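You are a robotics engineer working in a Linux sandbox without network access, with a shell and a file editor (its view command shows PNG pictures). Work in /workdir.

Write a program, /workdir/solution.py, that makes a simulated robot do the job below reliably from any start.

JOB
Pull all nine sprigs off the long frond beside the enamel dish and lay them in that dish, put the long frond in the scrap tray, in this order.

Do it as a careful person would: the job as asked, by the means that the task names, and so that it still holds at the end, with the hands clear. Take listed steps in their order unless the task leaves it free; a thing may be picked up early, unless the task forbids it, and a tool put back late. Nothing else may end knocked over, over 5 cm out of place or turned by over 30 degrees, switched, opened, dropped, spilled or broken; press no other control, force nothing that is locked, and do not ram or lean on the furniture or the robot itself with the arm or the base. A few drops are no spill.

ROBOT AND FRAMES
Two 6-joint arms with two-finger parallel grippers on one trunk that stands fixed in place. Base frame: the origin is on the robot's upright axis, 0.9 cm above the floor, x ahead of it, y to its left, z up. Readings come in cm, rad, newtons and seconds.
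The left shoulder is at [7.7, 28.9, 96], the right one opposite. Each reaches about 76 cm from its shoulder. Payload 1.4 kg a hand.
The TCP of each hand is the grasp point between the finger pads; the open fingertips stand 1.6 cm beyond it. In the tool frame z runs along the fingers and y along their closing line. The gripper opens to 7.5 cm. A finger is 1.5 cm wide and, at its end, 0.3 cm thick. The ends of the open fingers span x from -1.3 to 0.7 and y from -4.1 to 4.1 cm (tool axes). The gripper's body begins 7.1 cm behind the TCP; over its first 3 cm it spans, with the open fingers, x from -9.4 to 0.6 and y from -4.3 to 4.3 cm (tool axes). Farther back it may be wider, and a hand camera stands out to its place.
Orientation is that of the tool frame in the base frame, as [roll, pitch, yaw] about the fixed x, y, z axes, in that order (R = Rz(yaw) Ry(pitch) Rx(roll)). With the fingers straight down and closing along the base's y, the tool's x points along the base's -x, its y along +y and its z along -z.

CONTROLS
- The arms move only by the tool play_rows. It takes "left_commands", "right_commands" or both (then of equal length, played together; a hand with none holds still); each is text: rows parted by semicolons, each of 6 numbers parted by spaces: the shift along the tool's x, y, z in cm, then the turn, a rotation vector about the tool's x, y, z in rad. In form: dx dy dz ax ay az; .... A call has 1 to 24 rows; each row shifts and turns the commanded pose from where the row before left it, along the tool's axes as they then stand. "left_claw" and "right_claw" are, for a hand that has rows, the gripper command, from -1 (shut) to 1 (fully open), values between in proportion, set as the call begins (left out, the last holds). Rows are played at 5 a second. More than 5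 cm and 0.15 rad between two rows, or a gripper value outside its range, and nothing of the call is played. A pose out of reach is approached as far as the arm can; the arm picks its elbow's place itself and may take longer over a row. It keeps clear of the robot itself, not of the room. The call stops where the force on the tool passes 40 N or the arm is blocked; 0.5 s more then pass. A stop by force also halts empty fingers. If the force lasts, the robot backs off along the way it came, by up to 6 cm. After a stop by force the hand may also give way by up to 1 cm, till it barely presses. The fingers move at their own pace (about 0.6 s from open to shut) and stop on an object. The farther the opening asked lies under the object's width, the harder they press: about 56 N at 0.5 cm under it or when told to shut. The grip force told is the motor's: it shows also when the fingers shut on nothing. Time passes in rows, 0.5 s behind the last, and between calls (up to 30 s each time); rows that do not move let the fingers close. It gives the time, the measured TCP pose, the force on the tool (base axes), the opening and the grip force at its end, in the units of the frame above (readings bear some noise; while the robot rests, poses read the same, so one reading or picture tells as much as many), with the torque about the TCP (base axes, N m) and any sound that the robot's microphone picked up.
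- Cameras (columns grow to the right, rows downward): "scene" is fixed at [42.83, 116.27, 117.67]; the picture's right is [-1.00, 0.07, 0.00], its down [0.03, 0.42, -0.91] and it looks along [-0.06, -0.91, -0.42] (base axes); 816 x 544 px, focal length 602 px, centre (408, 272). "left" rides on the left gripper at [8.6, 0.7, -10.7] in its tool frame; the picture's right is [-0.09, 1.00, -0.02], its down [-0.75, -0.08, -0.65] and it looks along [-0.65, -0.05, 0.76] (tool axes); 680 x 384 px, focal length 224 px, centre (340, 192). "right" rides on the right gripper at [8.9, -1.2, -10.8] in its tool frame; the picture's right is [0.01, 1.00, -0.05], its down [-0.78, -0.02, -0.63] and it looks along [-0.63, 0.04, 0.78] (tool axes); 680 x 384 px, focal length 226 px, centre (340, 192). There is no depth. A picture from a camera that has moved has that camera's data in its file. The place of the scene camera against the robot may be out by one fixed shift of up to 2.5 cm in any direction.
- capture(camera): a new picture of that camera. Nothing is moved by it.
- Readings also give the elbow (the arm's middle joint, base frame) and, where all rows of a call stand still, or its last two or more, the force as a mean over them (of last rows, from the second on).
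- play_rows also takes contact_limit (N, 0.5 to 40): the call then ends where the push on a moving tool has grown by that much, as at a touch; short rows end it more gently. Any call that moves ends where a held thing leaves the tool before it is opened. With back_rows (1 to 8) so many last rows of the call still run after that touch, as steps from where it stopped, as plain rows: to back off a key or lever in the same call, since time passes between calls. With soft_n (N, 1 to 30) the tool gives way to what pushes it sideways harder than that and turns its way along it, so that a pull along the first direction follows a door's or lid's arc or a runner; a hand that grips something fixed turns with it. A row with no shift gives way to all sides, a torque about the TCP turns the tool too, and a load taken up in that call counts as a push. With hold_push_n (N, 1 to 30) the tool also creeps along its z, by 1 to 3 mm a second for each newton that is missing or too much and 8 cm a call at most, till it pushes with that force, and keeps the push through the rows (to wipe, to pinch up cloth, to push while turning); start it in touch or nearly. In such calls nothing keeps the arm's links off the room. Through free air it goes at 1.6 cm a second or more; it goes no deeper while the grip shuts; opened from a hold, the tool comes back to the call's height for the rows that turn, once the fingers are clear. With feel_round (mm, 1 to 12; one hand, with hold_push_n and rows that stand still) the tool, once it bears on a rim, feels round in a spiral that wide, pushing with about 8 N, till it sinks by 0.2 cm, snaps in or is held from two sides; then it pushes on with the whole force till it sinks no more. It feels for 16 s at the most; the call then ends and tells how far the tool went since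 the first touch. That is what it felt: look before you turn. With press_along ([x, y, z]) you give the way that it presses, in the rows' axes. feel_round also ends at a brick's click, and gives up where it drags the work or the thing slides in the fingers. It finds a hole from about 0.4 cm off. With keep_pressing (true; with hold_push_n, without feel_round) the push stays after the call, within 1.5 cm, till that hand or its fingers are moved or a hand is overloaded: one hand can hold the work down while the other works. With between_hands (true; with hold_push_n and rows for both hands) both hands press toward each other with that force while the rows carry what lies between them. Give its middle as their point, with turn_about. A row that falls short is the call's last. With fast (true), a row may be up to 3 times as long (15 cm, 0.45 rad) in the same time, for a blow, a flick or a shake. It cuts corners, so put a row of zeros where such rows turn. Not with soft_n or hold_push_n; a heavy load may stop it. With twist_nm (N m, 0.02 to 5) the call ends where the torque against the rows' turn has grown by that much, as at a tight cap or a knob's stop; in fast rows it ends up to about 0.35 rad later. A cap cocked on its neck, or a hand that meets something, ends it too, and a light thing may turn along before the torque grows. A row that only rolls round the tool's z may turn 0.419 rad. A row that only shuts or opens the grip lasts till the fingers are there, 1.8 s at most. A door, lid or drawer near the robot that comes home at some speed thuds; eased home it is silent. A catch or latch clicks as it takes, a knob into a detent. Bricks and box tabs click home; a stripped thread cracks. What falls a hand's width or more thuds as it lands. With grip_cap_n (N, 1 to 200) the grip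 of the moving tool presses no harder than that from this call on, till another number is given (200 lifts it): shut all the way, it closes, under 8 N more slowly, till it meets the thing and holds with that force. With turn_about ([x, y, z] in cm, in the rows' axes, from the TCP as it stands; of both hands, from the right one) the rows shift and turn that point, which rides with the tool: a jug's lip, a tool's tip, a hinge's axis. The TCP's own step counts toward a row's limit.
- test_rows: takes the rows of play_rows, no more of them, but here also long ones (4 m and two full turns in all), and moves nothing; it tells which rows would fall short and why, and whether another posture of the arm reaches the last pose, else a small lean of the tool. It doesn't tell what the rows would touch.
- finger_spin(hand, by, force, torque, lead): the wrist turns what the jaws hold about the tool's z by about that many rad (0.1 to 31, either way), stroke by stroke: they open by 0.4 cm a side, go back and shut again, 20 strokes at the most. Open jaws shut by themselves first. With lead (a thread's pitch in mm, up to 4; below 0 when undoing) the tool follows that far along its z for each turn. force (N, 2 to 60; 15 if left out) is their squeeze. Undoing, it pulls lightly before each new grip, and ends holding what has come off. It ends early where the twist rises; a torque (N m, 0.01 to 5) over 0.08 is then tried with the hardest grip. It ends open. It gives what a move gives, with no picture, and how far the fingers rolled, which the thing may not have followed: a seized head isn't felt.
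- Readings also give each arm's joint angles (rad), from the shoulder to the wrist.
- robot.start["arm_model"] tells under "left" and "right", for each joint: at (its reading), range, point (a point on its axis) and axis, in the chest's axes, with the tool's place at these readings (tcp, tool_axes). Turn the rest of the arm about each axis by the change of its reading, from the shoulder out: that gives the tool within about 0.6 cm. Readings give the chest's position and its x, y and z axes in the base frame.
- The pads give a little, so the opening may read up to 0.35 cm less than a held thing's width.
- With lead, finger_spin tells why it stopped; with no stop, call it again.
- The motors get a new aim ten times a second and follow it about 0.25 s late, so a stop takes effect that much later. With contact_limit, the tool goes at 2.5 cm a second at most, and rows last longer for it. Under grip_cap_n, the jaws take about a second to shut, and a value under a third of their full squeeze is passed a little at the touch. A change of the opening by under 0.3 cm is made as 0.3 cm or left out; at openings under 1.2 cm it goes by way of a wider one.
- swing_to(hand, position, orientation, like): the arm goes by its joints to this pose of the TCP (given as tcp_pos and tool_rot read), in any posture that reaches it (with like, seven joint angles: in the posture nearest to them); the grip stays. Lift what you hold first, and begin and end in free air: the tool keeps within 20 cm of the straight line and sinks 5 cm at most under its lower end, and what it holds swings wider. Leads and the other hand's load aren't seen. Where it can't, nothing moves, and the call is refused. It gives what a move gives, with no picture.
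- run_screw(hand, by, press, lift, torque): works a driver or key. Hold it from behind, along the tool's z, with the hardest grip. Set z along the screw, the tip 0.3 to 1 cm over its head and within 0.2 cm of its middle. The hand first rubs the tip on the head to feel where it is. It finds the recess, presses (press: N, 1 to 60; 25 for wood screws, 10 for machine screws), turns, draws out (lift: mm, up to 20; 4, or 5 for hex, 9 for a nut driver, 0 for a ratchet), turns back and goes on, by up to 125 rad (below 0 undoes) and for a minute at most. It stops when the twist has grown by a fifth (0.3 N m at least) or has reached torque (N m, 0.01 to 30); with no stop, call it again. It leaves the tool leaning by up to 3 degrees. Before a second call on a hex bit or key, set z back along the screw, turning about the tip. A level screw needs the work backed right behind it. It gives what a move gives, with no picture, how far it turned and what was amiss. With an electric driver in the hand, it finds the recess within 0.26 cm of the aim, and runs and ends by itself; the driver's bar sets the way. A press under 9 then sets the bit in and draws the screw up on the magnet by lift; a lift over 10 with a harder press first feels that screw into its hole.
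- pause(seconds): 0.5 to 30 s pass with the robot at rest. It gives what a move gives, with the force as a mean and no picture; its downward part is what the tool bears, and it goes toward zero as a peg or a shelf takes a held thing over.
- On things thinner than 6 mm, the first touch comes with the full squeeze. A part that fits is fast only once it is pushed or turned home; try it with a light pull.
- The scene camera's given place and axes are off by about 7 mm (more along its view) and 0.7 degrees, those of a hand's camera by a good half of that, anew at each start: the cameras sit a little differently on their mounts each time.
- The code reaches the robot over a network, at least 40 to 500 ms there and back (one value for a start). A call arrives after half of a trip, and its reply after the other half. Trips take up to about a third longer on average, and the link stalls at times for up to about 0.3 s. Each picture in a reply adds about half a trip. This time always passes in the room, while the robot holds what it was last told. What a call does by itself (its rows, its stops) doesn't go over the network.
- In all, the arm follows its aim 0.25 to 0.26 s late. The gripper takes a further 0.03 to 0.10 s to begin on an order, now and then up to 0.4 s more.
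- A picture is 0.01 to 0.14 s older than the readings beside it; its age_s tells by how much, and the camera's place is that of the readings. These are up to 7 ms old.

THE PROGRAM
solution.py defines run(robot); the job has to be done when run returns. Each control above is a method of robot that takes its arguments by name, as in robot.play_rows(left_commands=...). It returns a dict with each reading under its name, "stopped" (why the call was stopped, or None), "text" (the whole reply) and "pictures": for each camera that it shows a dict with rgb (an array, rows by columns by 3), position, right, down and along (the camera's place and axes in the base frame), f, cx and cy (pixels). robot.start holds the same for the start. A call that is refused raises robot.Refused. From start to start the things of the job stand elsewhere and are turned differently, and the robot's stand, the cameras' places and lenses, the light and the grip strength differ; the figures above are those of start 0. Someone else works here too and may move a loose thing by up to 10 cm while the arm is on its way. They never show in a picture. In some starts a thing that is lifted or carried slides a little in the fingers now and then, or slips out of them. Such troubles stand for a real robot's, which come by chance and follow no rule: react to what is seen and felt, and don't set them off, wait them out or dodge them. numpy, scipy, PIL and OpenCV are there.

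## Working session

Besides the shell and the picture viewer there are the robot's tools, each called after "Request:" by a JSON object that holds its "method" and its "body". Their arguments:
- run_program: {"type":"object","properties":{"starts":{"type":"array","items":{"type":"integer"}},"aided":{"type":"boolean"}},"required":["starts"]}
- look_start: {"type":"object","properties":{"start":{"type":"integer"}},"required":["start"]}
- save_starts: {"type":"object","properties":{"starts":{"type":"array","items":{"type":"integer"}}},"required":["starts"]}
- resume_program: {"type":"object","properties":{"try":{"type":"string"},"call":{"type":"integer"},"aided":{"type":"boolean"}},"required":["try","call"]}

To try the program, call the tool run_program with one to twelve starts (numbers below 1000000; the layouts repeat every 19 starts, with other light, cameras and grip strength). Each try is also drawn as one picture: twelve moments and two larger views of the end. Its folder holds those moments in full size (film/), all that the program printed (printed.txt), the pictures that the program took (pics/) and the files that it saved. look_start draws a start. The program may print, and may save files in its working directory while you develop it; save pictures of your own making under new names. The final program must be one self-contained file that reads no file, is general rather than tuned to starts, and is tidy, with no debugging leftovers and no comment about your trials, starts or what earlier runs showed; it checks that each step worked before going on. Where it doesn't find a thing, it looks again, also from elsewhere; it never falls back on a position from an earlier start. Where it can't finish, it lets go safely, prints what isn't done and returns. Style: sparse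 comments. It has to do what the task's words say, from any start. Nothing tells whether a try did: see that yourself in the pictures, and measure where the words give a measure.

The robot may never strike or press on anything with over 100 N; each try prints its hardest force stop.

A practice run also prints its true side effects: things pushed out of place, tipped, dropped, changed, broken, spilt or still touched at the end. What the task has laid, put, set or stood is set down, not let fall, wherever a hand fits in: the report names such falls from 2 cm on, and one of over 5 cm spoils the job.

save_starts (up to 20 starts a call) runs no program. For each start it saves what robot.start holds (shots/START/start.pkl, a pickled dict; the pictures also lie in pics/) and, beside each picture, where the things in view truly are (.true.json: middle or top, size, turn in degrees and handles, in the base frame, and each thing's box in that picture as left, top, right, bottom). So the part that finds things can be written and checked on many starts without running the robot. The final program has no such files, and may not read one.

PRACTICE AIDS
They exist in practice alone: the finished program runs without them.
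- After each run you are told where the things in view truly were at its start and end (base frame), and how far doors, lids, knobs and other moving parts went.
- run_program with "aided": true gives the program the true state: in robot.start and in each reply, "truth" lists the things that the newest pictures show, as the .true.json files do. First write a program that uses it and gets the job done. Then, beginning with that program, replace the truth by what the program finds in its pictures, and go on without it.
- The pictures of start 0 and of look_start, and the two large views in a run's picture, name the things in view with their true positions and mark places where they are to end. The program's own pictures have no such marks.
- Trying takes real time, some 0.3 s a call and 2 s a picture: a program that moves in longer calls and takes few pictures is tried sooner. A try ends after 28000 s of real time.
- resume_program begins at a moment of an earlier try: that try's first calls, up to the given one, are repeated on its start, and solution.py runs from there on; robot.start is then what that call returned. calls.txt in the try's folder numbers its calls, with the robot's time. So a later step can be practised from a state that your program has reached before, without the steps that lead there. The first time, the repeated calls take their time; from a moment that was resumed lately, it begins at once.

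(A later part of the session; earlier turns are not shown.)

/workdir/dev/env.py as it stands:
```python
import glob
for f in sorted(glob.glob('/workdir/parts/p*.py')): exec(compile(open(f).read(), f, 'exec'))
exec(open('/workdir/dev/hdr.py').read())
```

Request:
{"method": "run_program", "body": {"starts": [109,110,112,113,99,101], "aided": true}}

```text
start 109: the program ran to its end; ended at 683 s after 386 calls; force stops 0; side effects: long sprig was dropped, not set down; picture: runs/030_start109/film.png
truly, at the start (base frame, cm): enamel dish middle [46.1, 15.4, 76.3], turned 100.0 degrees; leafy sprig middle [50.5, -31.0, 75.7], turned 75.0 degrees; leafy sprig middle [41.8, -29.2, 75.7], turned 75.0 degrees; leafy sprig middle [52.0, -23.6, 75.7], turned 75.0 degrees; leafy sprig middle [43.9, -21.8, 75.7], turned 75.0 degrees; leafy sprig middle [53.6, -16.0, 75.7], turned 75.0 degrees; leafy sprig middle [46.8, -14.0, 75.7], turned 75.0 degrees; leafy sprig middle [55.2, -9.6, 75.7], turned 75.0 degrees; leafy sprig middle [49.1, -7.4, 75.7], turned 75.0 degrees; leafy sprig middle [53.0, -3.2, 75.7], turned 75.0 degrees; long frond middle [48.1, -22.8, 75.1], turned 75.0 degrees; scrap tray top [46.2, 57.1, 75.2], turned 81.0 degrees
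truly, at the end (base frame, cm): enamel dish middle [46.1, 15.4, 76.3], turned 100.0 degrees; leafy sprig middle [44.8, 62.3, 76.1], turned -81.0 degrees; leafy sprig middle [50.8, 12.0, 76.1], turned 12.0 degrees; leafy sprig middle [45.4, 17.8, 76.1], turned 118.0 degrees; leafy sprig middle [50.1, 19.5, 76.1], turned 32.0 degrees; leafy sprig middle [39.6, 20.4, 76.4], turned -2.0 degrees; leafy sprig middle [44.9, 12.5, 76.1], turned 157.0 degrees; leafy sprig middle [44.2, 22.6, 76.4], turned 76.0 degrees; leafy sprig middle [47.9, 26.0, 76.1], turned 14.0 degrees; leafy sprig middle [40.0, 25.2, 76.2], turned 146.0 degrees; long frond middle [46.4, 55.1, 75.5], turned -103.0 degrees; scrap tray top [46.2, 57.0, 75.2], turned 81.0 degrees; scrap tray middle [46.2, 57.0, 76.6], turned 81.0 degrees; moringa sprig middle [66.1, 62.0, 76.2], turned 89.0 degrees; moringa sprig middle [67.1, 64.1, 77.3], turned 89.0 degrees; moringa sprig middle [70.9, 59.5, 77.6], turned 89.0 degrees
Not done: a sprig outside the dish couldn't be picked up.

start 110: the program ran to its end; ended at 605 s after 350 calls; force stops 0; side effects: long sprig broken; scrap tray was pushed out of place; picture: runs/030_start110/film.png
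truly, at the start (base frame, cm): enamel dish middle [39.5, 14.2, 77.0], turned 100.0 degrees; leafy sprig middle [52.4, -32.7, 76.4], turned 115.0 degrees; leafy sprig middle [44.5, -36.9, 76.4], turned 115.0 degrees; leafy sprig middle [48.7, -26.0, 76.4], turned 115.0 degrees; leafy sprig middle [41.4, -29.8, 76.4], turned 115.0 degrees; leafy sprig middle [45.1, -19.2, 76.4], turned 115.0 degrees; leafy sprig middle [38.6, -22.0, 76.4], turned 115.0 degrees; leafy sprig middle [42.2, -13.2, 76.4], turned 115.0 degrees; leafy sprig middle [36.1, -15.4, 76.4], turned 115.0 degrees; leafy sprig middle [36.5, -9.7, 76.4], turned 115.0 degrees; long frond middle [45.3, -27.9, 75.8], turned 115.0 degrees; scrap tray top [31.0, 50.4, 75.9], turned 94.0 degrees
truly, at the end (base frame, cm): enamel dish middle [29.9, 35.7, 77.0], turned 118.0 degrees; leafy sprig middle [49.2, -9.0, 76.4], turned 105.0 degrees; leafy sprig middle [40.7, -11.8, 76.4], turned 105.0 degrees; leafy sprig middle [33.4, 43.6, 77.3], turned -1.0 degrees; leafy sprig middle [29.3, 32.1, 76.8], turned 88.0 degrees; leafy sprig middle [32.4, 38.4, 76.8], turned 163.0 degrees; leafy sprig middle [25.8, 39.5, 76.8], turned 167.0 degrees; leafy sprig middle [33.9, 26.1, 76.8], turned 136.0 degrees; leafy sprig middle [28.0, 45.0, 76.5], turned 170.0 degrees; leafy sprig middle [21.1, 42.2, 76.8], turned 167.0 degrees; long frond middle [43.0, -3.0, 75.8], turned 105.0 degrees; scrap tray top [22.1, 69.9, 75.9], turned 88.0 degrees; large steel basin middle [75.5, -8.9, 82.9], turned 129.0 degrees; steel bowl middle [66.2, 23.0, 82.0], turned 96.0 degrees
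Not done: not all sprigs are in the dish, and the frond isn't in the scrap tray (the right arm stopped: stopped in row 8 (right hand): the arm was blocked (forearm on something outside); the commanded pose is now the measured one).

start 112: the program ran to its end; ended at 620 s after 459 calls; force stops 0; side effects: long sprig broken; long frond was let fall 3 cm into its place; picture: runs/030_start112/film.png
truly, at the start (base frame, cm): enamel dish middle [39.5, 12.3, 77.0], turned 93.0 degrees; leafy sprig middle [49.7, -38.5, 76.4], turned 108.0 degrees; leafy sprig middle [41.3, -41.7, 76.4], turned 108.0 degrees; leafy sprig middle [46.8, -31.5, 76.4], turned 108.0 degrees; leafy sprig middle [39.1, -34.3, 76.4], turned 108.0 degrees; leafy sprig middle [44.1, -24.2, 76.4], turned 108.0 degrees; leafy sprig middle [37.3, -26.2, 76.4], turned 108.0 degrees; leafy sprig middle [41.9, -17.9, 76.4], turned 108.0 degrees; leafy sprig middle [35.6, -19.4, 76.4], turned 108.0 degrees; leafy sprig middle [36.6, -13.7, 76.4], turned 108.0 degrees; long frond middle [43.2, -32.9, 75.8], turned 108.0 degrees; scrap tray top [40.2, 48.2, 75.9], turned 101.0 degrees; large steel basin middle [76.1, -17.2, 82.9], turned 66.0 degrees
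truly, at the end (base frame, cm): enamel dish middle [39.7, 12.4, 77.0], turned 93.0 degrees; leafy sprig middle [44.6, 6.9, 76.8], turned 80.0 degrees; leafy sprig middle [43.1, 12.0, 76.8], turned 98.0 degrees; leafy sprig middle [40.3, 2.9, 76.8], turned -164.0 degrees; leafy sprig middle [34.3, 3.0, 76.8], turned 74.0 degrees; leafy sprig middle [34.0, 16.0, 76.8], turned -2.0 degrees; leafy sprig middle [44.5, 17.4, 76.8], turned 1.0 degrees; leafy sprig middle [38.3, 18.5, 76.4], turned 173.0 degrees; leafy sprig middle [44.3, 22.5, 76.8], turned 3.0 degrees; leafy sprig middle [35.4, 22.1, 76.8], turned 155.0 degrees; long frond middle [33.8, -20.5, 75.8], turned 83.0 degrees; scrap tray top [40.2, 48.2, 75.9], turned 101.0 degrees
Not done: the frond isn't in the scrap tray (the frond isn't where it was expected).

start 113: the program ran to its end; ended at 762 s after 545 calls; force stops 0; side effects: none; picture: runs/030_start113/film.png
truly, at the start (base frame, cm): enamel dish middle [51.9, 10.5, 76.0], turned 87.0 degrees; leafy sprig middle [56.7, -36.0, 75.4], turned 119.0 degrees; leafy sprig middle [49.1, -40.7, 75.4], turned 119.0 degrees; leafy sprig middle [52.7, -29.6, 75.4], turned 119.0 degrees; leafy sprig middle [45.6, -33.8, 75.4], turned 119.0 degrees; leafy sprig middle [48.7, -23.0, 75.4], turned 119.0 degrees; leafy sprig middle [42.4, -26.1, 75.4], turned 119.0 degrees; leafy sprig middle [45.5, -17.2, 75.4], turned 119.0 degrees; leafy sprig middle [39.5, -19.8, 75.4], turned 119.0 degrees; leafy sprig middle [39.5, -14.0, 75.4], turned 119.0 degrees; long frond middle [49.4, -31.7, 74.8], turned 119.0 degrees; scrap tray top [50.0, 46.2, 74.9], turned 88.0 degrees
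truly, at the end (base frame, cm): enamel dish middle [51.9, 10.5, 76.0], turned 87.0 degrees; leafy sprig middle [49.0, 0.6, 75.8], turned -146.0 degrees; leafy sprig middle [56.4, 6.1, 76.1], turned 8.0 degrees; leafy sprig middle [48.8, 7.0, 75.8], turned 35.0 degrees; leafy sprig middle [53.1, 10.4, 75.8], turned 83.0 degrees; leafy sprig middle [47.2, 13.5, 76.1], turned -177.0 degrees; leafy sprig middle [56.3, 15.8, 75.8], turned -5.0 degrees; leafy sprig middle [50.9, 17.3, 75.8], turned 85.0 degrees; leafy sprig middle [56.5, 20.5, 75.8], turned 1.0 degrees; leafy sprig middle [47.9, 20.8, 75.8], turned 151.0 degrees; long frond middle [49.4, 45.7, 75.2], turned 88.0 degrees; scrap tray top [50.3, 46.2, 74.9], turned 88.0 degrees; scrap tray middle [50.3, 46.2, 76.3], turned 88.0 degrees; moringa sprig middle [74.9, 53.0, 75.9], turned 84.0 degrees; moringa sprig middle [79.5, 50.1, 77.3], turned 84.0 degrees; moringa sprig middle [78.8, 57.3, 77.6], turned 84.0 degrees

start 99: the program ran to its end; ended at 488 s after 371 calls; force stops 0; side effects: long sprig broken; picture: runs/030_start99/film.png
truly, at the start (base frame, cm): enamel dish middle [53.0, 3.0, 76.0], turned 82.0 degrees; leafy sprig middle [62.0, -44.7, 75.4], turned 97.0 degrees; leafy sprig middle [53.2, -46.1, 75.4], turned 97.0 degrees; leafy sprig middle [60.7, -37.2, 75.4], turned 97.0 degrees; leafy sprig middle [52.5, -38.4, 75.4], turned 97.0 degrees; leafy sprig middle [59.5, -29.5, 75.4], turned 97.0 degrees; leafy sprig middle [52.4, -30.1, 75.4], turned 97.0 degrees; leafy sprig middle [58.6, -23.0, 75.4], turned 97.0 degrees; leafy sprig middle [52.2, -23.1, 75.4], turned 97.0 degrees; leafy sprig middle [54.4, -17.8, 75.4], turned 97.0 degrees; long frond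 middle [56.8, -37.8, 74.8], turned 97.0 degrees; scrap tray top [55.5, 42.4, 74.9], turned 92.0 degrees
truly, at the end (base frame, cm): enamel dish middle [53.0, 3.0, 76.0], turned 82.0 degrees; leafy sprig middle [59.4, -42.2, 75.4], turned 87.0 degrees; leafy sprig middle [50.5, -42.1, 75.4], turned 87.0 degrees; leafy sprig middle [59.3, -34.6, 75.4], turned 87.0 degrees; leafy sprig middle [51.1, -34.5, 75.4], turned 87.0 degrees; leafy sprig middle [59.3, -26.8, 75.4], turned 89.0 degrees; leafy sprig middle [50.8, 13.2, 75.8], turned 139.0 degrees; leafy sprig middle [58.7, 11.7, 75.8], turned 72.0 degrees; leafy sprig middle [47.8, -5.1, 75.8], turned 81.0 degrees; leafy sprig middle [47.7, 7.0, 75.8], turned 134.0 degrees; long frond middle [55.4, -34.6, 74.8], turned 87.0 degrees; scrap tray top [55.5, 42.4, 74.9], turned 92.0 degrees; steel bowl middle [82.8, 13.5, 81.1], turned 88.0 degrees; large steel basin middle [89.5, -25.2, 81.9], turned 111.0 degrees; scrap tray middle [55.5, 42.4, 76.3], turned 92.0 degrees
Not done: not all sprigs are in the dish, and the frond isn't in the scrap tray (the left hand didn't come into line).

start 101: the program ran to its end; ended at 706 s after 402 calls; force stops 1, the hardest at 45 N; side effects: long frond was dropped, not set down; long frond was let fall 19 cm into its place; picture: runs/030_start101/film.png
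truly, at the start (base frame, cm): enamel dish middle [35.3, 18.7, 75.6], turned 100.0 degrees; leafy sprig middle [52.2, -27.5, 75.0], turned 111.0 degrees; leafy sprig middle [44.1, -31.1, 75.0], turned 111.0 degrees; leafy sprig middle [49.1, -20.6, 75.0], turned 111.0 degrees; leafy sprig middle [41.5, -23.9, 75.0], turned 111.0 degrees; leafy sprig middle [45.9, -13.5, 75.0], turned 111.0 degrees; leafy sprig middle [39.3, -15.8, 75.0], turned 111.0 degrees; leafy sprig middle [43.4, -7.4, 75.0], turned 111.0 degrees; leafy sprig middle [37.2, -9.2, 75.0], turned 111.0 degrees; leafy sprig middle [38.0, -3.4, 75.0], turned 111.0 degrees; long frond middle [45.5, -22.2, 74.4], turned 111.0 degrees; scrap tray top [35.4, 56.9, 74.5], turned 112.0 degrees; steel bowl middle [66.0, 30.5, 80.7], turned 97.0 degrees
truly, at the end (base frame, cm): enamel dish middle [34.0, 19.6, 75.6], turned 109.0 degrees; leafy sprig middle [59.8, 10.4, 76.0], turned 108.0 degrees; leafy sprig middle [37.4, 3.1, 75.0], turned 127.0 degrees; leafy sprig middle [30.6, 13.4, 75.4], turned 102.0 degrees; leafy sprig middle [34.6, 9.0, 75.4], turned 114.0 degrees; leafy sprig middle [35.6, 22.9, 75.4], turned 97.0 degrees; leafy sprig middle [26.8, 22.6, 75.4], turned 81.0 degrees; leafy sprig middle [31.5, 25.5, 75.7], turned 85.0 degrees; leafy sprig middle [35.8, 30.3, 75.4], turned 16.0 degrees; leafy sprig middle [26.9, 27.6, 75.4], turned 162.0 degrees; long frond middle [35.7, -37.2, 74.4], turned 175.0 degrees; scrap tray top [35.3, 58.7, 74.5], turned 112.0 degrees
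Not done: not all sprigs are in the dish, and the frond isn't in the scrap tray (the hands can't meet at the next sprig).
```

```bash
cd /workdir; cat dev/n.sh; ls runs | tail -8; for r in 109 110 112 113 99 101; do echo "#### $r"; grep -E "SETBACK|FAILED|ATTACHED|STRAY|SHORT" runs/030_start$r/printed.txt | cut -c1-170 | head -24; done
```

```text
#!/bin/bash
# compact notes: key events only
for r in "$@"; do echo "## $r"; grep -e SETBACK -e FAILED -e ATTACHED -e FORCE -e STRAY -e SHORT -e 'not seen' -e Trace -e snap $r/notes.txt | cut -c1-150 | head -${N:-14}; grep -e 'width.*pull' $r/notes.txt | sed -E 's/.*width ([0-9.]+) ([0-9.]+) pull \[.* ([0-9.-]+) *\]/\1>\2@\3/' | tr '\n' ' '; echo; done
028_start84
029_start82
030_start101
030_start109
030_start110
030_start112
030_start113
030_start99
#### 109
#### 110
#### 112
#### 113
#### 99
#### 101
```

```bash
cd /workdir; N=22 bash dev/n.sh runs/030_start{109,110,112,113,99,101}; head -20 dev/t24.py dev/see.py
```

```text
## runs/030_start109
[139 244s] SETBACK the left hand didn't come into line
[194 341s]      FORCE left 3.89 7.1
[298 533s]      SHORT n: row 7 (row 7: the arm would meet the other arm; short by 0.5 cm and 0.07 rad)
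[310 554s] SETBACK the frond isn't where it was expected
[353 621s] ATTACHED [0] -> [] [0.09 0.   0.   0.    nan  nan  nan  nan  nan]
[363 636s] SETBACK the right hand missed the stem
[371 656s] STRAY right [ -5.74 -19.19   0.9 ] 545 144
3.97>3.97@-0.09 4.58>4.58@2. 3.89>3.89@2. 4.23>4.23@2. 3.94>3.94@2. 4.29>4.29@2. 4.49>4.09@2. 5.08>4.61@2. 
## runs/030_start110
[123 221s]      SHORT stopped in row 4 (left hand): the held thing left the tool; the commanded pose is now the measured one
[125 226s] SETBACK a sprig slipped out of the hand
[188 339s]      SHORT stopped in row 1 (left hand): the held thing left the tool; the commanded pose is now the measured one
[190 346s] SETBACK a sprig slipped out of the hand
[270 466s] SETBACK the left hand didn't come into line
[294 514s] SETBACK the dish was moved
[297 522s]      SHORT stopped in row 10 (left hand): the held thing left the tool; the commanded pose is now the measured one
[297 522s] SETBACK the left arm stopped: stopped in row 10 (left hand): the held thing left the tool; the commanded pose is now the measured one
[302 528s]      SHORT left [0.77 0.32 1.75] 0.37
[302 528s] SETBACK a sprig slipped out of the hand
[311 546s]      SHORT stopped in row 10 (right hand): the arm was blocked; the commanded pose is now the measured one
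[311 546s] SETBACK the right arm stopped: stopped in row 10 (right hand): the arm was blocked; the commanded pose is now the measured one
[320 563s]      SHORT stopped in row 10 (right hand): the arm was blocked; the commanded pose is now the measured one
[320 563s] SETBACK the right arm stopped: stopped in row 10 (right hand): the arm was blocked; the commanded pose is now the measured one
[329 579s]      SHORT stopped in row 8 (right hand): the arm was blocked (forearm on something outside); the commanded pose is now the measured one
[329 579s] SETBACK the right arm stopped: stopped in row 8 (right hand): the arm was blocked (forearm on something outside); the commanded pose is now
[329 579s] FAILED the right arm stopped: stopped in row 8 (right hand): the arm was blocked (forearm on something outside); the commanded pose is now 
3.94>3.94@0.03 4.46>4.28@2. 4.09>4.09@2. 3.94>3.94@2. 3.74>3.74@0. 
## runs/030_start112
[125 174s]      FORCE left 3.01 13.1
[130 184s]      SHORT stopped in row 8 (left hand): the held thing left the tool; the commanded pose is now the measured one
[130 184s] SETBACK the left arm stopped: stopped in row 8 (left hand): the held thing left the tool; the commanded pose is now the measured one
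[134 187s] SETBACK a sprig slipped out of the hand
[154 216s]      SHORT left [ 1.42 -1.56  0.55] 0.4
[155 216s] SETBACK no sprig came away in the fingers
[176 246s]      SHORT left [ 1.53 -1.82  0.58] 0.35
[177 247s] SETBACK no sprig came away in the fingers
[192 268s]      FORCE left 3.65 16.4
[194 272s]      FORCE left 3.65 6.3
[196 275s]      SHORT left [ 1.09 -1.18  0.5 ] 0.41
[226 319s]      SHORT left [0.07 0.05 1.9 ] 0.83
[249 347s]      SHORT stopped in row 4 (left hand): the held thing left the tool; the commanded pose is now the measured one
[251 353s] SETBACK a sprig slipped out of the hand
[276 390s]      SHORT stopped in row 7 (left hand): the held thing left the tool; the commanded pose is now the measured one
[276 390s] SETBACK the left arm stopped: stopped in row 7 (left hand): the held thing left the tool; the commanded pose is now the measured one
[279 392s] SETBACK a sprig slipped out of the hand
[289 407s] SETBACK the frond isn't where it was expected
[299 421s] SETBACK the frond isn't where it was expected
[371 513s]      FORCE left 4.03 13.5
[410 561s]      SHORT stopped in row 4 (left hand): the held thing left the tool; the commanded pose is now the measured one
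[411 564s]      SHORT stopped in row 6 (left hand): the held thing left the tool; the commanded pose is now the measured one
4.01>4.01@-0.1 4.36>4.36@-0. 3.19>2.72@-0.05 4.03>4.03@-0.03 3.76>3.76@-0.04 3.65>3.64@0. 3.91>3.89@2. 3.92>3.92@2. 4.03>4.03@2. 
## runs/030_start113
[150 207s]      SHORT stopped in row 4 (left hand): the held thing left the tool; the commanded pose is now the measured one
[151 208s] SETBACK no sprig came away in the fingers
[171 241s]      SHORT stopped in row 5 (left hand): the held thing left the tool; the commanded pose is now the measured one
[172 242s] SETBACK no sprig came away in the fingers
[221 310s]      FORCE left 4.0 15.9
[222 311s]      FORCE left 3.78 6.6
[421 598s]      FORCE left 3.89 16.2
[442 631s] SETBACK the frond isn't where it was expected
3.97>3.97@0.11 4.4>4.4@-0.03 2.94>2.94@4.2 3.78>3.78@2. 4.21>4.21@0.11 4.1>4.1@2. 4.64>4.64@2. 4.32>4.32@2. 3.89>3.89@2. 
## runs/030_start99
[95 130s]      SHORT stopped in row 5 (left hand): the held thing left the tool; the commanded pose is now the measured one
[95 130s] SETBACK the left arm stopped: stopped in row 5 (left hand): the held thing left the tool; the commanded pose is now the measured one
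[101 135s] SETBACK a sprig slipped out of the hand
[124 165s] SETBACK no sprig came away in the fingers
[182 242s]      FORCE left 3.3 16.1
[222 286s] SETBACK the left hand didn't come into line
[240 316s]      FORCE left 3.84 13.4
[244 322s]      SHORT left [-0.78 -1.41  0.18] 0.38
[245 323s] SETBACK no sprig came away in the fingers
[262 349s] SETBACK the frond isn't where it was expected
[282 382s]      FORCE left 3.63 15.4
[285 386s]      SHORT left [-0.44  0.29 -1.53] 0.46
[287 390s]      FORCE left 3.18 6.5
[287 390s]      SHORT left [-0.91 -1.47  0.23] 0.37
[288 391s] SETBACK no sprig came away in the fingers
[312 423s] SETBACK the frond isn't where it was expected
[342 460s]      SHORT left [ 1.01  0.95 -0.24] 0.64
[343 461s]      SHORT left [ 1.17  1.02 -0.24] 0.65
[344 462s]      SHORT left [ 1.26  1.06 -0.22] 0.65
[345 462s] SETBACK the left hand didn't come into line
[345 462s] FAILED the left hand didn't come into line
[346 464s]      SHORT left [ 1.04  0.71 -0.92] 0.55
4.05>4.05@-0.07 0.0>0.0@0. 4.11>4.08@-0.06 3.57>3.3@-0.05 3.72>3.72@0.02 3.18>3.18@-0.03 
## runs/030_start101
[202 347s]      SHORT stopped in row 4 (left hand): the held thing left the tool; the commanded pose is now the measured one
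[204 354s] SETBACK a sprig slipped out of the hand
[247 425s] SETBACK the frond isn't where it was expected
[304 523s]      SHORT left [ 0.1  -0.04  1.61] 0.27
[306 525s]      SHORT left [ 0.31 -0.06  1.94] 0.28
[307 526s]      SHORT left [ 0.51 -0.1   1.99] 0.29
[308 528s]      SHORT left [ 0.68 -0.14  2.03] 0.29
[310 530s]      SHORT left [ 0.94 -0.04  2.06] 0.3
[311 531s]      SHORT left [1.16 0.01 2.07] 0.31
[312 532s]      SHORT left [1.3  0.02 2.11] 0.32
[314 535s]      SHORT n: row 1 (row 1: the arm would meet the robot's body; short by 0.4 cm and 0.0 rad)
[316 537s]      SHORT n: row 1 (row 1: the arm would meet the robot's body; short by 0.6 cm and 0.0 rad)
[318 539s]      SHORT n: row 1 (row 1: the arm would meet the robot's body; short by 0.6 cm and 0.017 rad)
[319 540s]      SHORT n: row 1 (row 1: the arm would meet the robot's body; short by 0.8 cm and 0.035 rad)
[320 541s]      SHORT n: row 1 (row 1: the arm would meet the robot's body; short by 0.6 cm and 0.017 rad)
[321 541s] SETBACK the left hand didn't come into line
[322 545s]      SHORT left [-1.26  0.34 -3.3 ] 0.29
[325 556s]      SHORT left [-0.64 -0.01 -3.08] 0.14
[327 560s]      SHORT left [-0.97 -0.53 -3.33] 0.51
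[329 566s]      FORCE left 7.12 10.3
[329 566s]      FORCE right 1.22 51.6
[329 566s]      SHORT right [ 4.11 -6.24 -1.41] 0.23
4.22>4.22@2. 4.54>4.54@2. 3.59>3.59@2. 4.14>4.14@2. 4.18>4.18@2. 4.77>4.77@2. 
==> dev/t24.py <==
exec(open('/workdir/dev/env.py').read())
run,a,b=sys.argv[1],int(sys.argv[2]),int(sys.argv[3]);L=load2(run);name=sys.argv[4] if len(sys.argv)>4 else 'long frond'
for i in range(len(L))[a:b or None]:
    r=L[i]
    if 'left_tcp_pos' not in r: print(i,'capture');continue
    k=r['call'][1];t=truth_at(L,i,name)
    print(i,r['t'],'LR'['right_commands' in k],'L',r['left_tcp_pos'],r['left_gripper_width'],'R',r['right_tcp_pos'],r['right_gripper_width'],t.get('centre') or t.get('top'),t['yaw'],t.get('tilt'),(r['stopped'] or '')[:60])

==> dev/see.py <==
exec(open('/workdir/dev/env.py').read())
L,F,S,views=load_sights(sys.argv[1]);ims=[]
for c in sys.argv[2:]:
    if c=='m':
        grid,green,leafy=F.debug
        im=np.where(leafy[...,None],cv2.applyColorMap(np.uint8(grid[...,2]/2.4*255),cv2.COLORMAP_JET),u8(green,-.1,.6))
        for h in F.hulls: cv2.polylines(im,[np.int32((h-grid[0,0,:2])*14)],True,(255,255,255))
        ims.append(cv2.resize(im[::-1],(1360,748)));continue
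    c=int(c)
    if c in S:
        for v in views(S[c]): ims.append(overlay(v,F,Pose(*S[c]['out']),S[c]['sprigs']))
    else: ims.append(cv2.resize(list(with_pics('',c,L[c])['pictures'].values())[0]['rgb'][...,::-1],(1360,768)))
    cv2.putText(ims[-1],str(c),(10,40),0,1.2,(255,0,255),2)
sheet([i if c=='m' or 'm' in sys.argv else i[:600] for i in ims],min(2,len(ims)),scale=.58 if len(ims)>1 else .9)
```

```bash
cd /workdir; cat dev/env.py | head -80; cat dev/t22.py; cat dev/t17.py; sed -n 1,200p dev/wrap.py
```

```text
import glob
for f in sorted(glob.glob('/workdir/parts/p*.py')): exec(compile(open(f).read(), f, 'exec'))
exec(open('/workdir/dev/hdr.py').read())
exec(open('/workdir/dev/env.py').read())
for a in sys.argv[1:]:
    run,c=a.split('/');c=int(c);L=load2(glob.glob(f'runs/{run}')[0]);print(a)
    key=None
    for i in range(c-6,c+2):
        r=L[i]
        if 'left_tcp_pos' not in r: print(i,'capture');continue
        p=np.array(r['left_tcp_pos']);T=Pose(p,Rotation.from_euler('xyz',r['left_tool_rot']).as_matrix());S=things(r,'leafy sprig')
        if key is None: key=min(S,key=lambda s:np.linalg.norm(s['centre']-p))['size']
        s=min(S,key=lambda s:np.linalg.norm(np.array(s['size'])-key));k=r['call'][1]
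        print(i,r['t'],'LR'['right_commands' in k],(k.get('left_commands') or k['right_commands']).count(';')+1,p,s['centre'],T.inverse(s['centre']).round(1),s['tilt'],r['left_gripper_width'],r['left_gripper_force'],r['stopped'])
exec(open('/workdir/dev/env.py').read())
L=load2(sys.argv[1])
for c in map(int,sys.argv[2:]):
    base=None
    for i in range(c-2,c+12):
        r=L[i]
        if 'left_tcp_pos' not in r: continue
        p=np.array(r['left_tcp_pos']);q=np.array(r['right_tcp_pos']);T=Pose(p,Rotation.from_euler('xyz',r['left_tool_rot']).as_matrix())
        f=things(r,'long frond')[0]; S=things(r,'leafy sprig')
        if base is None:
            s=min(S,key=lambda s:np.linalg.norm(s['centre']-p)); key=s['size']; base=(p,q,np.array(f['centre']),np.array(s['centre'])); print(sys.argv[1][-2:],'sprig',s['size'],'hand yaw',round(np.degrees(hand_yaw(T))))
        s=min(S,key=lambda s:np.linalg.norm(np.array(s['size'])-key))
        print(i,'LR'['right_commands' in r['call'][1]],'L',(p-base[0]).round(1),'stem',f['centre']-base[2],f['tilt'],'spr dz',round(s['centre'][2]-base[3][2],1),'in tool',T.inverse(s['centre']).round(1),round(s['yaw']-np.degrees(hand_yaw(T))),s['tilt'],r['left_gripper_width'],r['left_gripper_force'],''.join(l[6:] for l in r['text'].splitlines() if l.startswith('heard')))
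        if r['left_gripper_width']<2 or r['call'][1].get('left_claw',-1)>-1: break

# ---- dev wrapper
import pickle, time, traceback
np.set_printoptions(linewidth=200, suppress=True, precision=2)
LOG = []; NOTES = []; TRUTH = {}; STATE = {}
SNAPS = {}
def freeze(job):
    import io
    f = io.BytesIO()
    class P(pickle.Pickler):
        def persistent_id(s, o):
            if o is job.left.robot: return 'robot'
            if isinstance(o, type) and globals().get(o.__name__) is o: return o.__name__
            if isinstance(o, np.ndarray) and o.nbytes > 20000:
                key = f'#{hash(o.tobytes())}'; SNAPS.setdefault(key, o.copy()); return key
    P(f).dump(job.__dict__); return f.getvalue()
def thaw(job, robot, run, call):
    import io
    store = pickle.load(open(f'/workdir/runs/{run}/snaps.pkl', 'rb'))
    class U(pickle.Unpickler):
        def persistent_load(s, name): return robot if name == 'robot' else store[name] if name[0] == '#' else globals()[name]
    old = U(io.BytesIO(store[max(k for k in store if isinstance(k, int) and k <= call)])).load()
    for k, v in old.items():
        if k in ('left', 'right'): v.__dict__ = {**job.__dict__[k].__dict__, **v.__dict__}
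        job.__dict__[k] = v
if 'RESUME' in globals():
    _init = Job.__init__
    def init(self, robot):
        _init(self, type('R', (), {'start': pickle.load(open('/workdir/shots/0/start.pkl', 'rb'))})); thaw(self, robot, *RESUME)
    Job.__init__ = init
def note(*a):
    if a[0] == '==': SNAPS[len(LOG) - 1 + globals().get('RESUME', (0, 0))[1]] = freeze(STATE['job'])
    t = next((r['t'] for r in LOG[::-1] if 't' in r), 0)
    NOTES.append(f"[{len(LOG) - 1} {t:.0f}s] " + " ".join(str(np.round(x, 2) if isinstance(x, (float, np.floating)) else x) for x in a))
    if STATE.get('echo'): print(NOTES[-1])
def keep(r):
    for p in (r.get('pictures') or {}).values(): p['index'] = len(LOG)
    for t in r.get('truth') or []:
        if 'top' in t and 'centre' not in t: t = {**t, 'centre': list(np.array(t['top']) + [0, 0, 1.35]), 'tilt': 0}
        TRUTH[t['name'] if t['name'] != 'leafy sprig' else tuple(t['size'][:2])] = t
    LOG.append({k: ({c: {a: (b if a != 'rgb' or STATE.get('offline') else cv2.imencode('.png', np.asarray(b), [cv2.IMWRITE_PNG_COMPRESSION, 1])[1]) for a, b in p.items()} for c, p in v.items()} if k == 'pictures' else v) for k, v in r.items()})
def truth_error(pose, at=(0, 0, 0), name='long frond'):
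    if name not in TRUTH: return ''
    f = TRUTH[name]; a = np.radians(f['yaw'])
    mid = {'long frond': [16.5, 0, .3], 'enamel dish': [0, 0, 1.5], 'scrap tray': [0, 0, 1.75]}[name]
    return f"ERR {pose(mid) - f['centre']} yaw {np.degrees(wrap(2 * (pose.yaw - a)) / 2):.1f} truetilt {f['tilt']}"
class Logged:
    def __init__(s, robot):
        s.robot = robot; s.start = robot.start; s.Refused = robot.Refused; keep(robot.start)
    def __getattr__(s, name):
        def call(**kw):
            r = getattr(s.robot, name)(**kw); keep({**r, 'call': (name, kw)})
            for line in r['text'].splitlines():
                if line.startswith('heard'): note('     HEARD', name, line)
            for side in ('left', 'right'):
                if r.get(side + '_gripper_width', 0) > 1.0 and r.get(side + '_gripper_force', 0) > 6: note('     FORCE', side, r[side + '_gripper_width'], r[side + '_gripper_force'])
            return r
        return call
SIGHTS = []
def flat(p): return (p.p, p.R)
if 'Frond' in globals():
    _track = Frond.track
    def track(self, view, pose, sprigs, about, spread):
        out = _track(self, view, pose, sprigs, about, spread); views = [view]
        STATE['model'] = (self.leaves, self.hulls, self.debug)
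        SIGHTS.append(dict(call=len(LOG) - 1, views=[(v.picture['index'], flat(v.camera), flat(v.tool), v.opening, np.packbits(v.clutter)) for v in views],
                           pose=flat(pose), sprigs=list(sprigs), about=about, spread=spread, out=flat(out[0]), likeness=out[1]))
        return out
    Frond.track = track
_run = run
def run(robot):
    t0 = time.process_time()
    try: _run(Logged(robot))
    except BaseException: note(traceback.format_exc()); print(traceback.format_exc()[-600:])
    finally:
        note('cpu', time.process_time() - t0)
        if True:
            pickle.dump(SNAPS, open('snaps.pkl', 'wb')); pickle.dump(LOG, open('log.pkl', 'wb')); pickle.dump((STATE.get('model'), SIGHTS), open('sights.pkl', 'wb')); open('notes.txt', 'w').write("\n".join(NOTES) + "\n")
```

```bash
cd /workdir; awk -F'[][ ]' '$2<=126' runs/030_start99/notes.txt | cut -c1-210
```

```text
[0 0s] == find_dish
[9 9s]    camera shift left [-0.48  0.1   0.33]
[9 9s]    skew [ 3.31 -1.35  0.38] misses 0.73
[9 9s] dish ERR [ 0.11 -0.84  0.56] yaw -0.4 truetilt 0
[9 9s] == find_tray
[13 15s] tray ERR [ 0.24 -0.04 -0.24] yaw -1.5 truetilt 0
[13 15s] == learn_frond
[15 18s]    spot 0.93 [ 56.71 -39.04  75.66] 95.02
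[17 22s]    spot 0.91 [ 56.98 -39.15  75.66] 95.02
[37 45s]    camera shift right [-0.21 -0.11  0.01]
[37 45s]    BA 659 531 [ 2.17  2.02 -2.21] 1.83
[37 45s]    plane [-0.37  0.33] -0.47 231 0.2
[37 45s]    stem [ 0.65 -0.45  0.3 ] 0.18 0.2
[37 45s]    learnt likeness [0.95 0.98 0.98 0.98 0.97 0.97 0.98 0.98 0.98 0.98]
[37 45s] learnt ERR [ 0.12 -0.71  0.1 ] yaw -0.4 truetilt 0
[37 45s] == pick_up_frond
[37 45s] pick right [2.1 0.  0.4] [-0.56 -0.   -0.83]
[42 67s]     sight 0.96 x [-0.31 -0.23  0.39] [-0.8  1.1  0.4] ERR [ 0.39 -0.98  0.49] yaw 0.0 truetilt 0 tilt [-1.4 -0.5]
[42 67s]    line_up 3.2 [ 0.61 -0.32  0.31] [ 0.9  1.1 -0.1]
[49 74s]     sight 0.95 x [0.02 0.04 0.04] [ 0.1  0.  -0.1] ERR [ 0.34 -0.96  0.53] yaw -0.1 truetilt 0 tilt [-1.4 -0.4]
[49 74s]    line_up 0.4 [-0.14  0.22 -0.04] [-0.4  0.1  0.1]
[53 77s]     sight 0.95 x [0.02 0.03 0.01] [ 0.  -0.1 -0. ] ERR [ 0.31 -0.94  0.54] yaw -0.1 truetilt 0 tilt [-1.3 -0.3]
[53 77s]    line_up 0.4 [-0.2   0.1  -0.24] [-0.2  0.1 -0.1]
[62 85s]    touched True 0.5
[64 88s]    width 0.48
[69 93s]     sight 0.94 x [-0.   -0.16 -0.08] [ 0.1 -0.3  0.5] ERR [ 0.29 -1.03  0.54] yaw 0.4 truetilt 2 tilt [0.8 0.6]
[69 93s] == pluck
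[72 99s]     sight 0.94 x [-0.77  0.78 -0.14] [ 0.9 -0.7 -0.7] ERR [-0.42 -1.99  0.54] yaw -0.8 truetilt 2 tilt [1.  2.1]
[72 99s] plan 8 1.85
[72 99s] MEET left [8] cost 1.5 at [-4.5   4.5   3.71] 102.61 tips [36.57  0.07 -0.89] 172.5 [-0.39  0.  ] w 4.42 6.82
[79 109s]     sight 0.91 x [-0.44  0.16  0.34] [-0.   0.5  0. ] ERR [-0.08 -1.81  0.78] yaw -0.3 truetilt 0 tilt [-0.6  0.1]
[79 109s]    line_up 3.6 [ 0.46  0.23 -0.06] [-0.1  0.4  0.1]
[84 114s]     sight 0.87 x [-0.31  0.2   0.12] [ 0.1  0.4 -0. ] ERR [-0.2  -2.16  0.81] yaw -0.3 truetilt 0 tilt [-1.   0.2]
[84 114s]    line_up 0.0 [ 0.29  0.2  -0.32] [-0.4  0.4  0.1]
[87 116s]     sight 0.88 x [-0.03  0.03  0.07] [ 0.2  0.1 -0. ] ERR [-0.23 -2.2   0.86] yaw -0.3 truetilt 0 tilt [-1.1  0.4]
[87 116s]    line_up 0.0 [0.03 0.11 0.02] [-0.5  0.3  0.1]
[92 125s]      HEARD play_rows heard: pop
[92 125s]    width 4.05 4.05 pull [-0.77  3.41 -0.07]
[94 128s] == lay
[94 128s]   LAY [9.34 4.34 0.82] -56.03 -0.92
[95 130s]      SHORT stopped in row 5 (left hand): the held thing left the tool; the commanded pose is now the measured one
[95 130s] SETBACK the left arm stopped: stopped in row 5 (left hand): the held thing left the tool; the commanded pose is now the measured one
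[96 131s] == lay
[96 131s]   LAY [9.34 4.34 0.82] -56.03 -0.92
[101 135s] SETBACK a sprig slipped out of the hand
[103 138s] == pluck
[105 141s]     sight 0.94 x [ 0.73 -0.77 -0.4 ] [-0.   0.2 -0.1] ERR [ 0.03 -1.92  0.63] yaw -0.6 truetilt 0 tilt [-0.7 -0.1]
[105 141s] plan 7 3.39
[105 141s] MEET left [7] cost 3.06 at [-9.    4.5   3.71] 96.61 tips [32.49  3.47 -0.89] -142.5 [-0.39  0.  ] w 4.4 6.37
[111 149s]     sight 0.89 x [-0.38  0.33  0.4 ] [ 0.2 -0.  -0.1] ERR [-0.04 -1.85  0.9 ] yaw -0.5 truetilt 0 tilt [-0.4  0.5]
[111 149s]    line_up 3.6 [0.51 0.44 0.61] [-0.3 -0.2  0. ]
[117 154s]     sight 0.82 x [-0.4   0.2  -0.12] [ 0.3  0.5 -0.1] ERR [-0.15 -2.26  0.68] yaw -0.6 truetilt 0 tilt [-0.9  0.8]
[117 154s]    line_up 0.0 [ 0.06  0.31 -0.31] [-0.6  0.1  0.2]
[121 157s]     sight 0.82 x [-0.1   0.02  0.13] [-0.1  0.  -0.1] ERR [-0.13 -2.3   0.89] yaw -0.7 truetilt 1 tilt [-1.1  0.7]
[121 157s]    line_up 0.0 [0.21 0.13 0.02] [-0.5  0.3 -0.1]
[122 163s]      HEARD play_rows heard: pop
[123 164s]    width 0.0 0.0 pull [0. 0. 0.]
[124 165s] SETBACK no sprig came away in the fingers
[125 167s] == pluck
```

```bash
cd /workdir; python3 dev/t17.py runs/030_start99 88 122;  python3 dev/see.py runs/030_start99 79 87 111 121
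```

```text
99 sprig [6.6, 4.5, 1.8] hand yaw -84
86 L L [0. 0. 0.] stem [0. 0. 0.] 0 spr dz 0.0 in tool [ 1.6  0.2 -0.5] 187 0 6.81 0.2 
88 L L [ 0.  -0.2 -0.1] stem [0.1 0.  0. ] 1 spr dz -0.1 in tool [ 1.8  0.4 -0.6] 187 1 4.05 2.0 
89 L L [ 0.  -0.2 -0.1] stem [0.1 0.  0. ] 1 spr dz -0.1 in tool [ 1.8  0.4 -0.6] 187 1 4.05 1.9 
90 L L [-0.1 -0.1  0.9] stem [0.  0.1 0.3] 1 spr dz 0.8 in tool [ 1.8  0.3 -0.5] 187 1 4.05 2.0 
91 L L [-0.  -0.2  0.3] stem [0.  0.  0.2] 0 spr dz 0.3 in tool [ 1.8  0.3 -0.6] 187 0 4.05 1.7 
92 L L [-0.7  2.6 -0.4] stem [-0.2  0.8  0. ] 0 spr dz -0.4 in tool [ 1.3  0.1 -0.5] 190 1 4.05 1.2  pop
93 L L [-0.3  2.   0.2] stem [-0.2  0.8  0. ] 0 spr dz 0.2 in tool [ 1.5  0.3 -0.5] 191 2 4.05 1.7 
94 R L [-0.3  2.   0.2] stem [  1.3 -15.7  -0.3] 0 spr dz 0.2 in tool [ 1.5  0.3 -0.5] 191 2 4.05 1.8 
95 L L [ 1.4 11.5 -0.1] stem [  1.3 -15.7  -0.3] 0 spr dz -4.2 in tool [ 0.4 -2.1  4.5] 199 0 2.4 0.1 
96 L L [ 1.2 11.6  0.6] stem [  1.3 -15.7  -0.3] 0 spr dz -4.2 in tool [ 0.5 -2.   5.1] 199 0 1.2 0.0 
99 sprig [5.6, 5.4, 1.8] hand yaw -45
120 L L [0. 0. 0.] stem [0. 0. 0.] 1 spr dz 0.0 in tool [-0.   1.3  0.3] 142 1 6.36 0.1 
122 L L [-0.  -0.3 -0.1] stem [-0.1 -0.4 -0.1] 1 spr dz -4.4 in tool [2.5 2.4 3.9] 126 0 0.0 37.4  pop
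```

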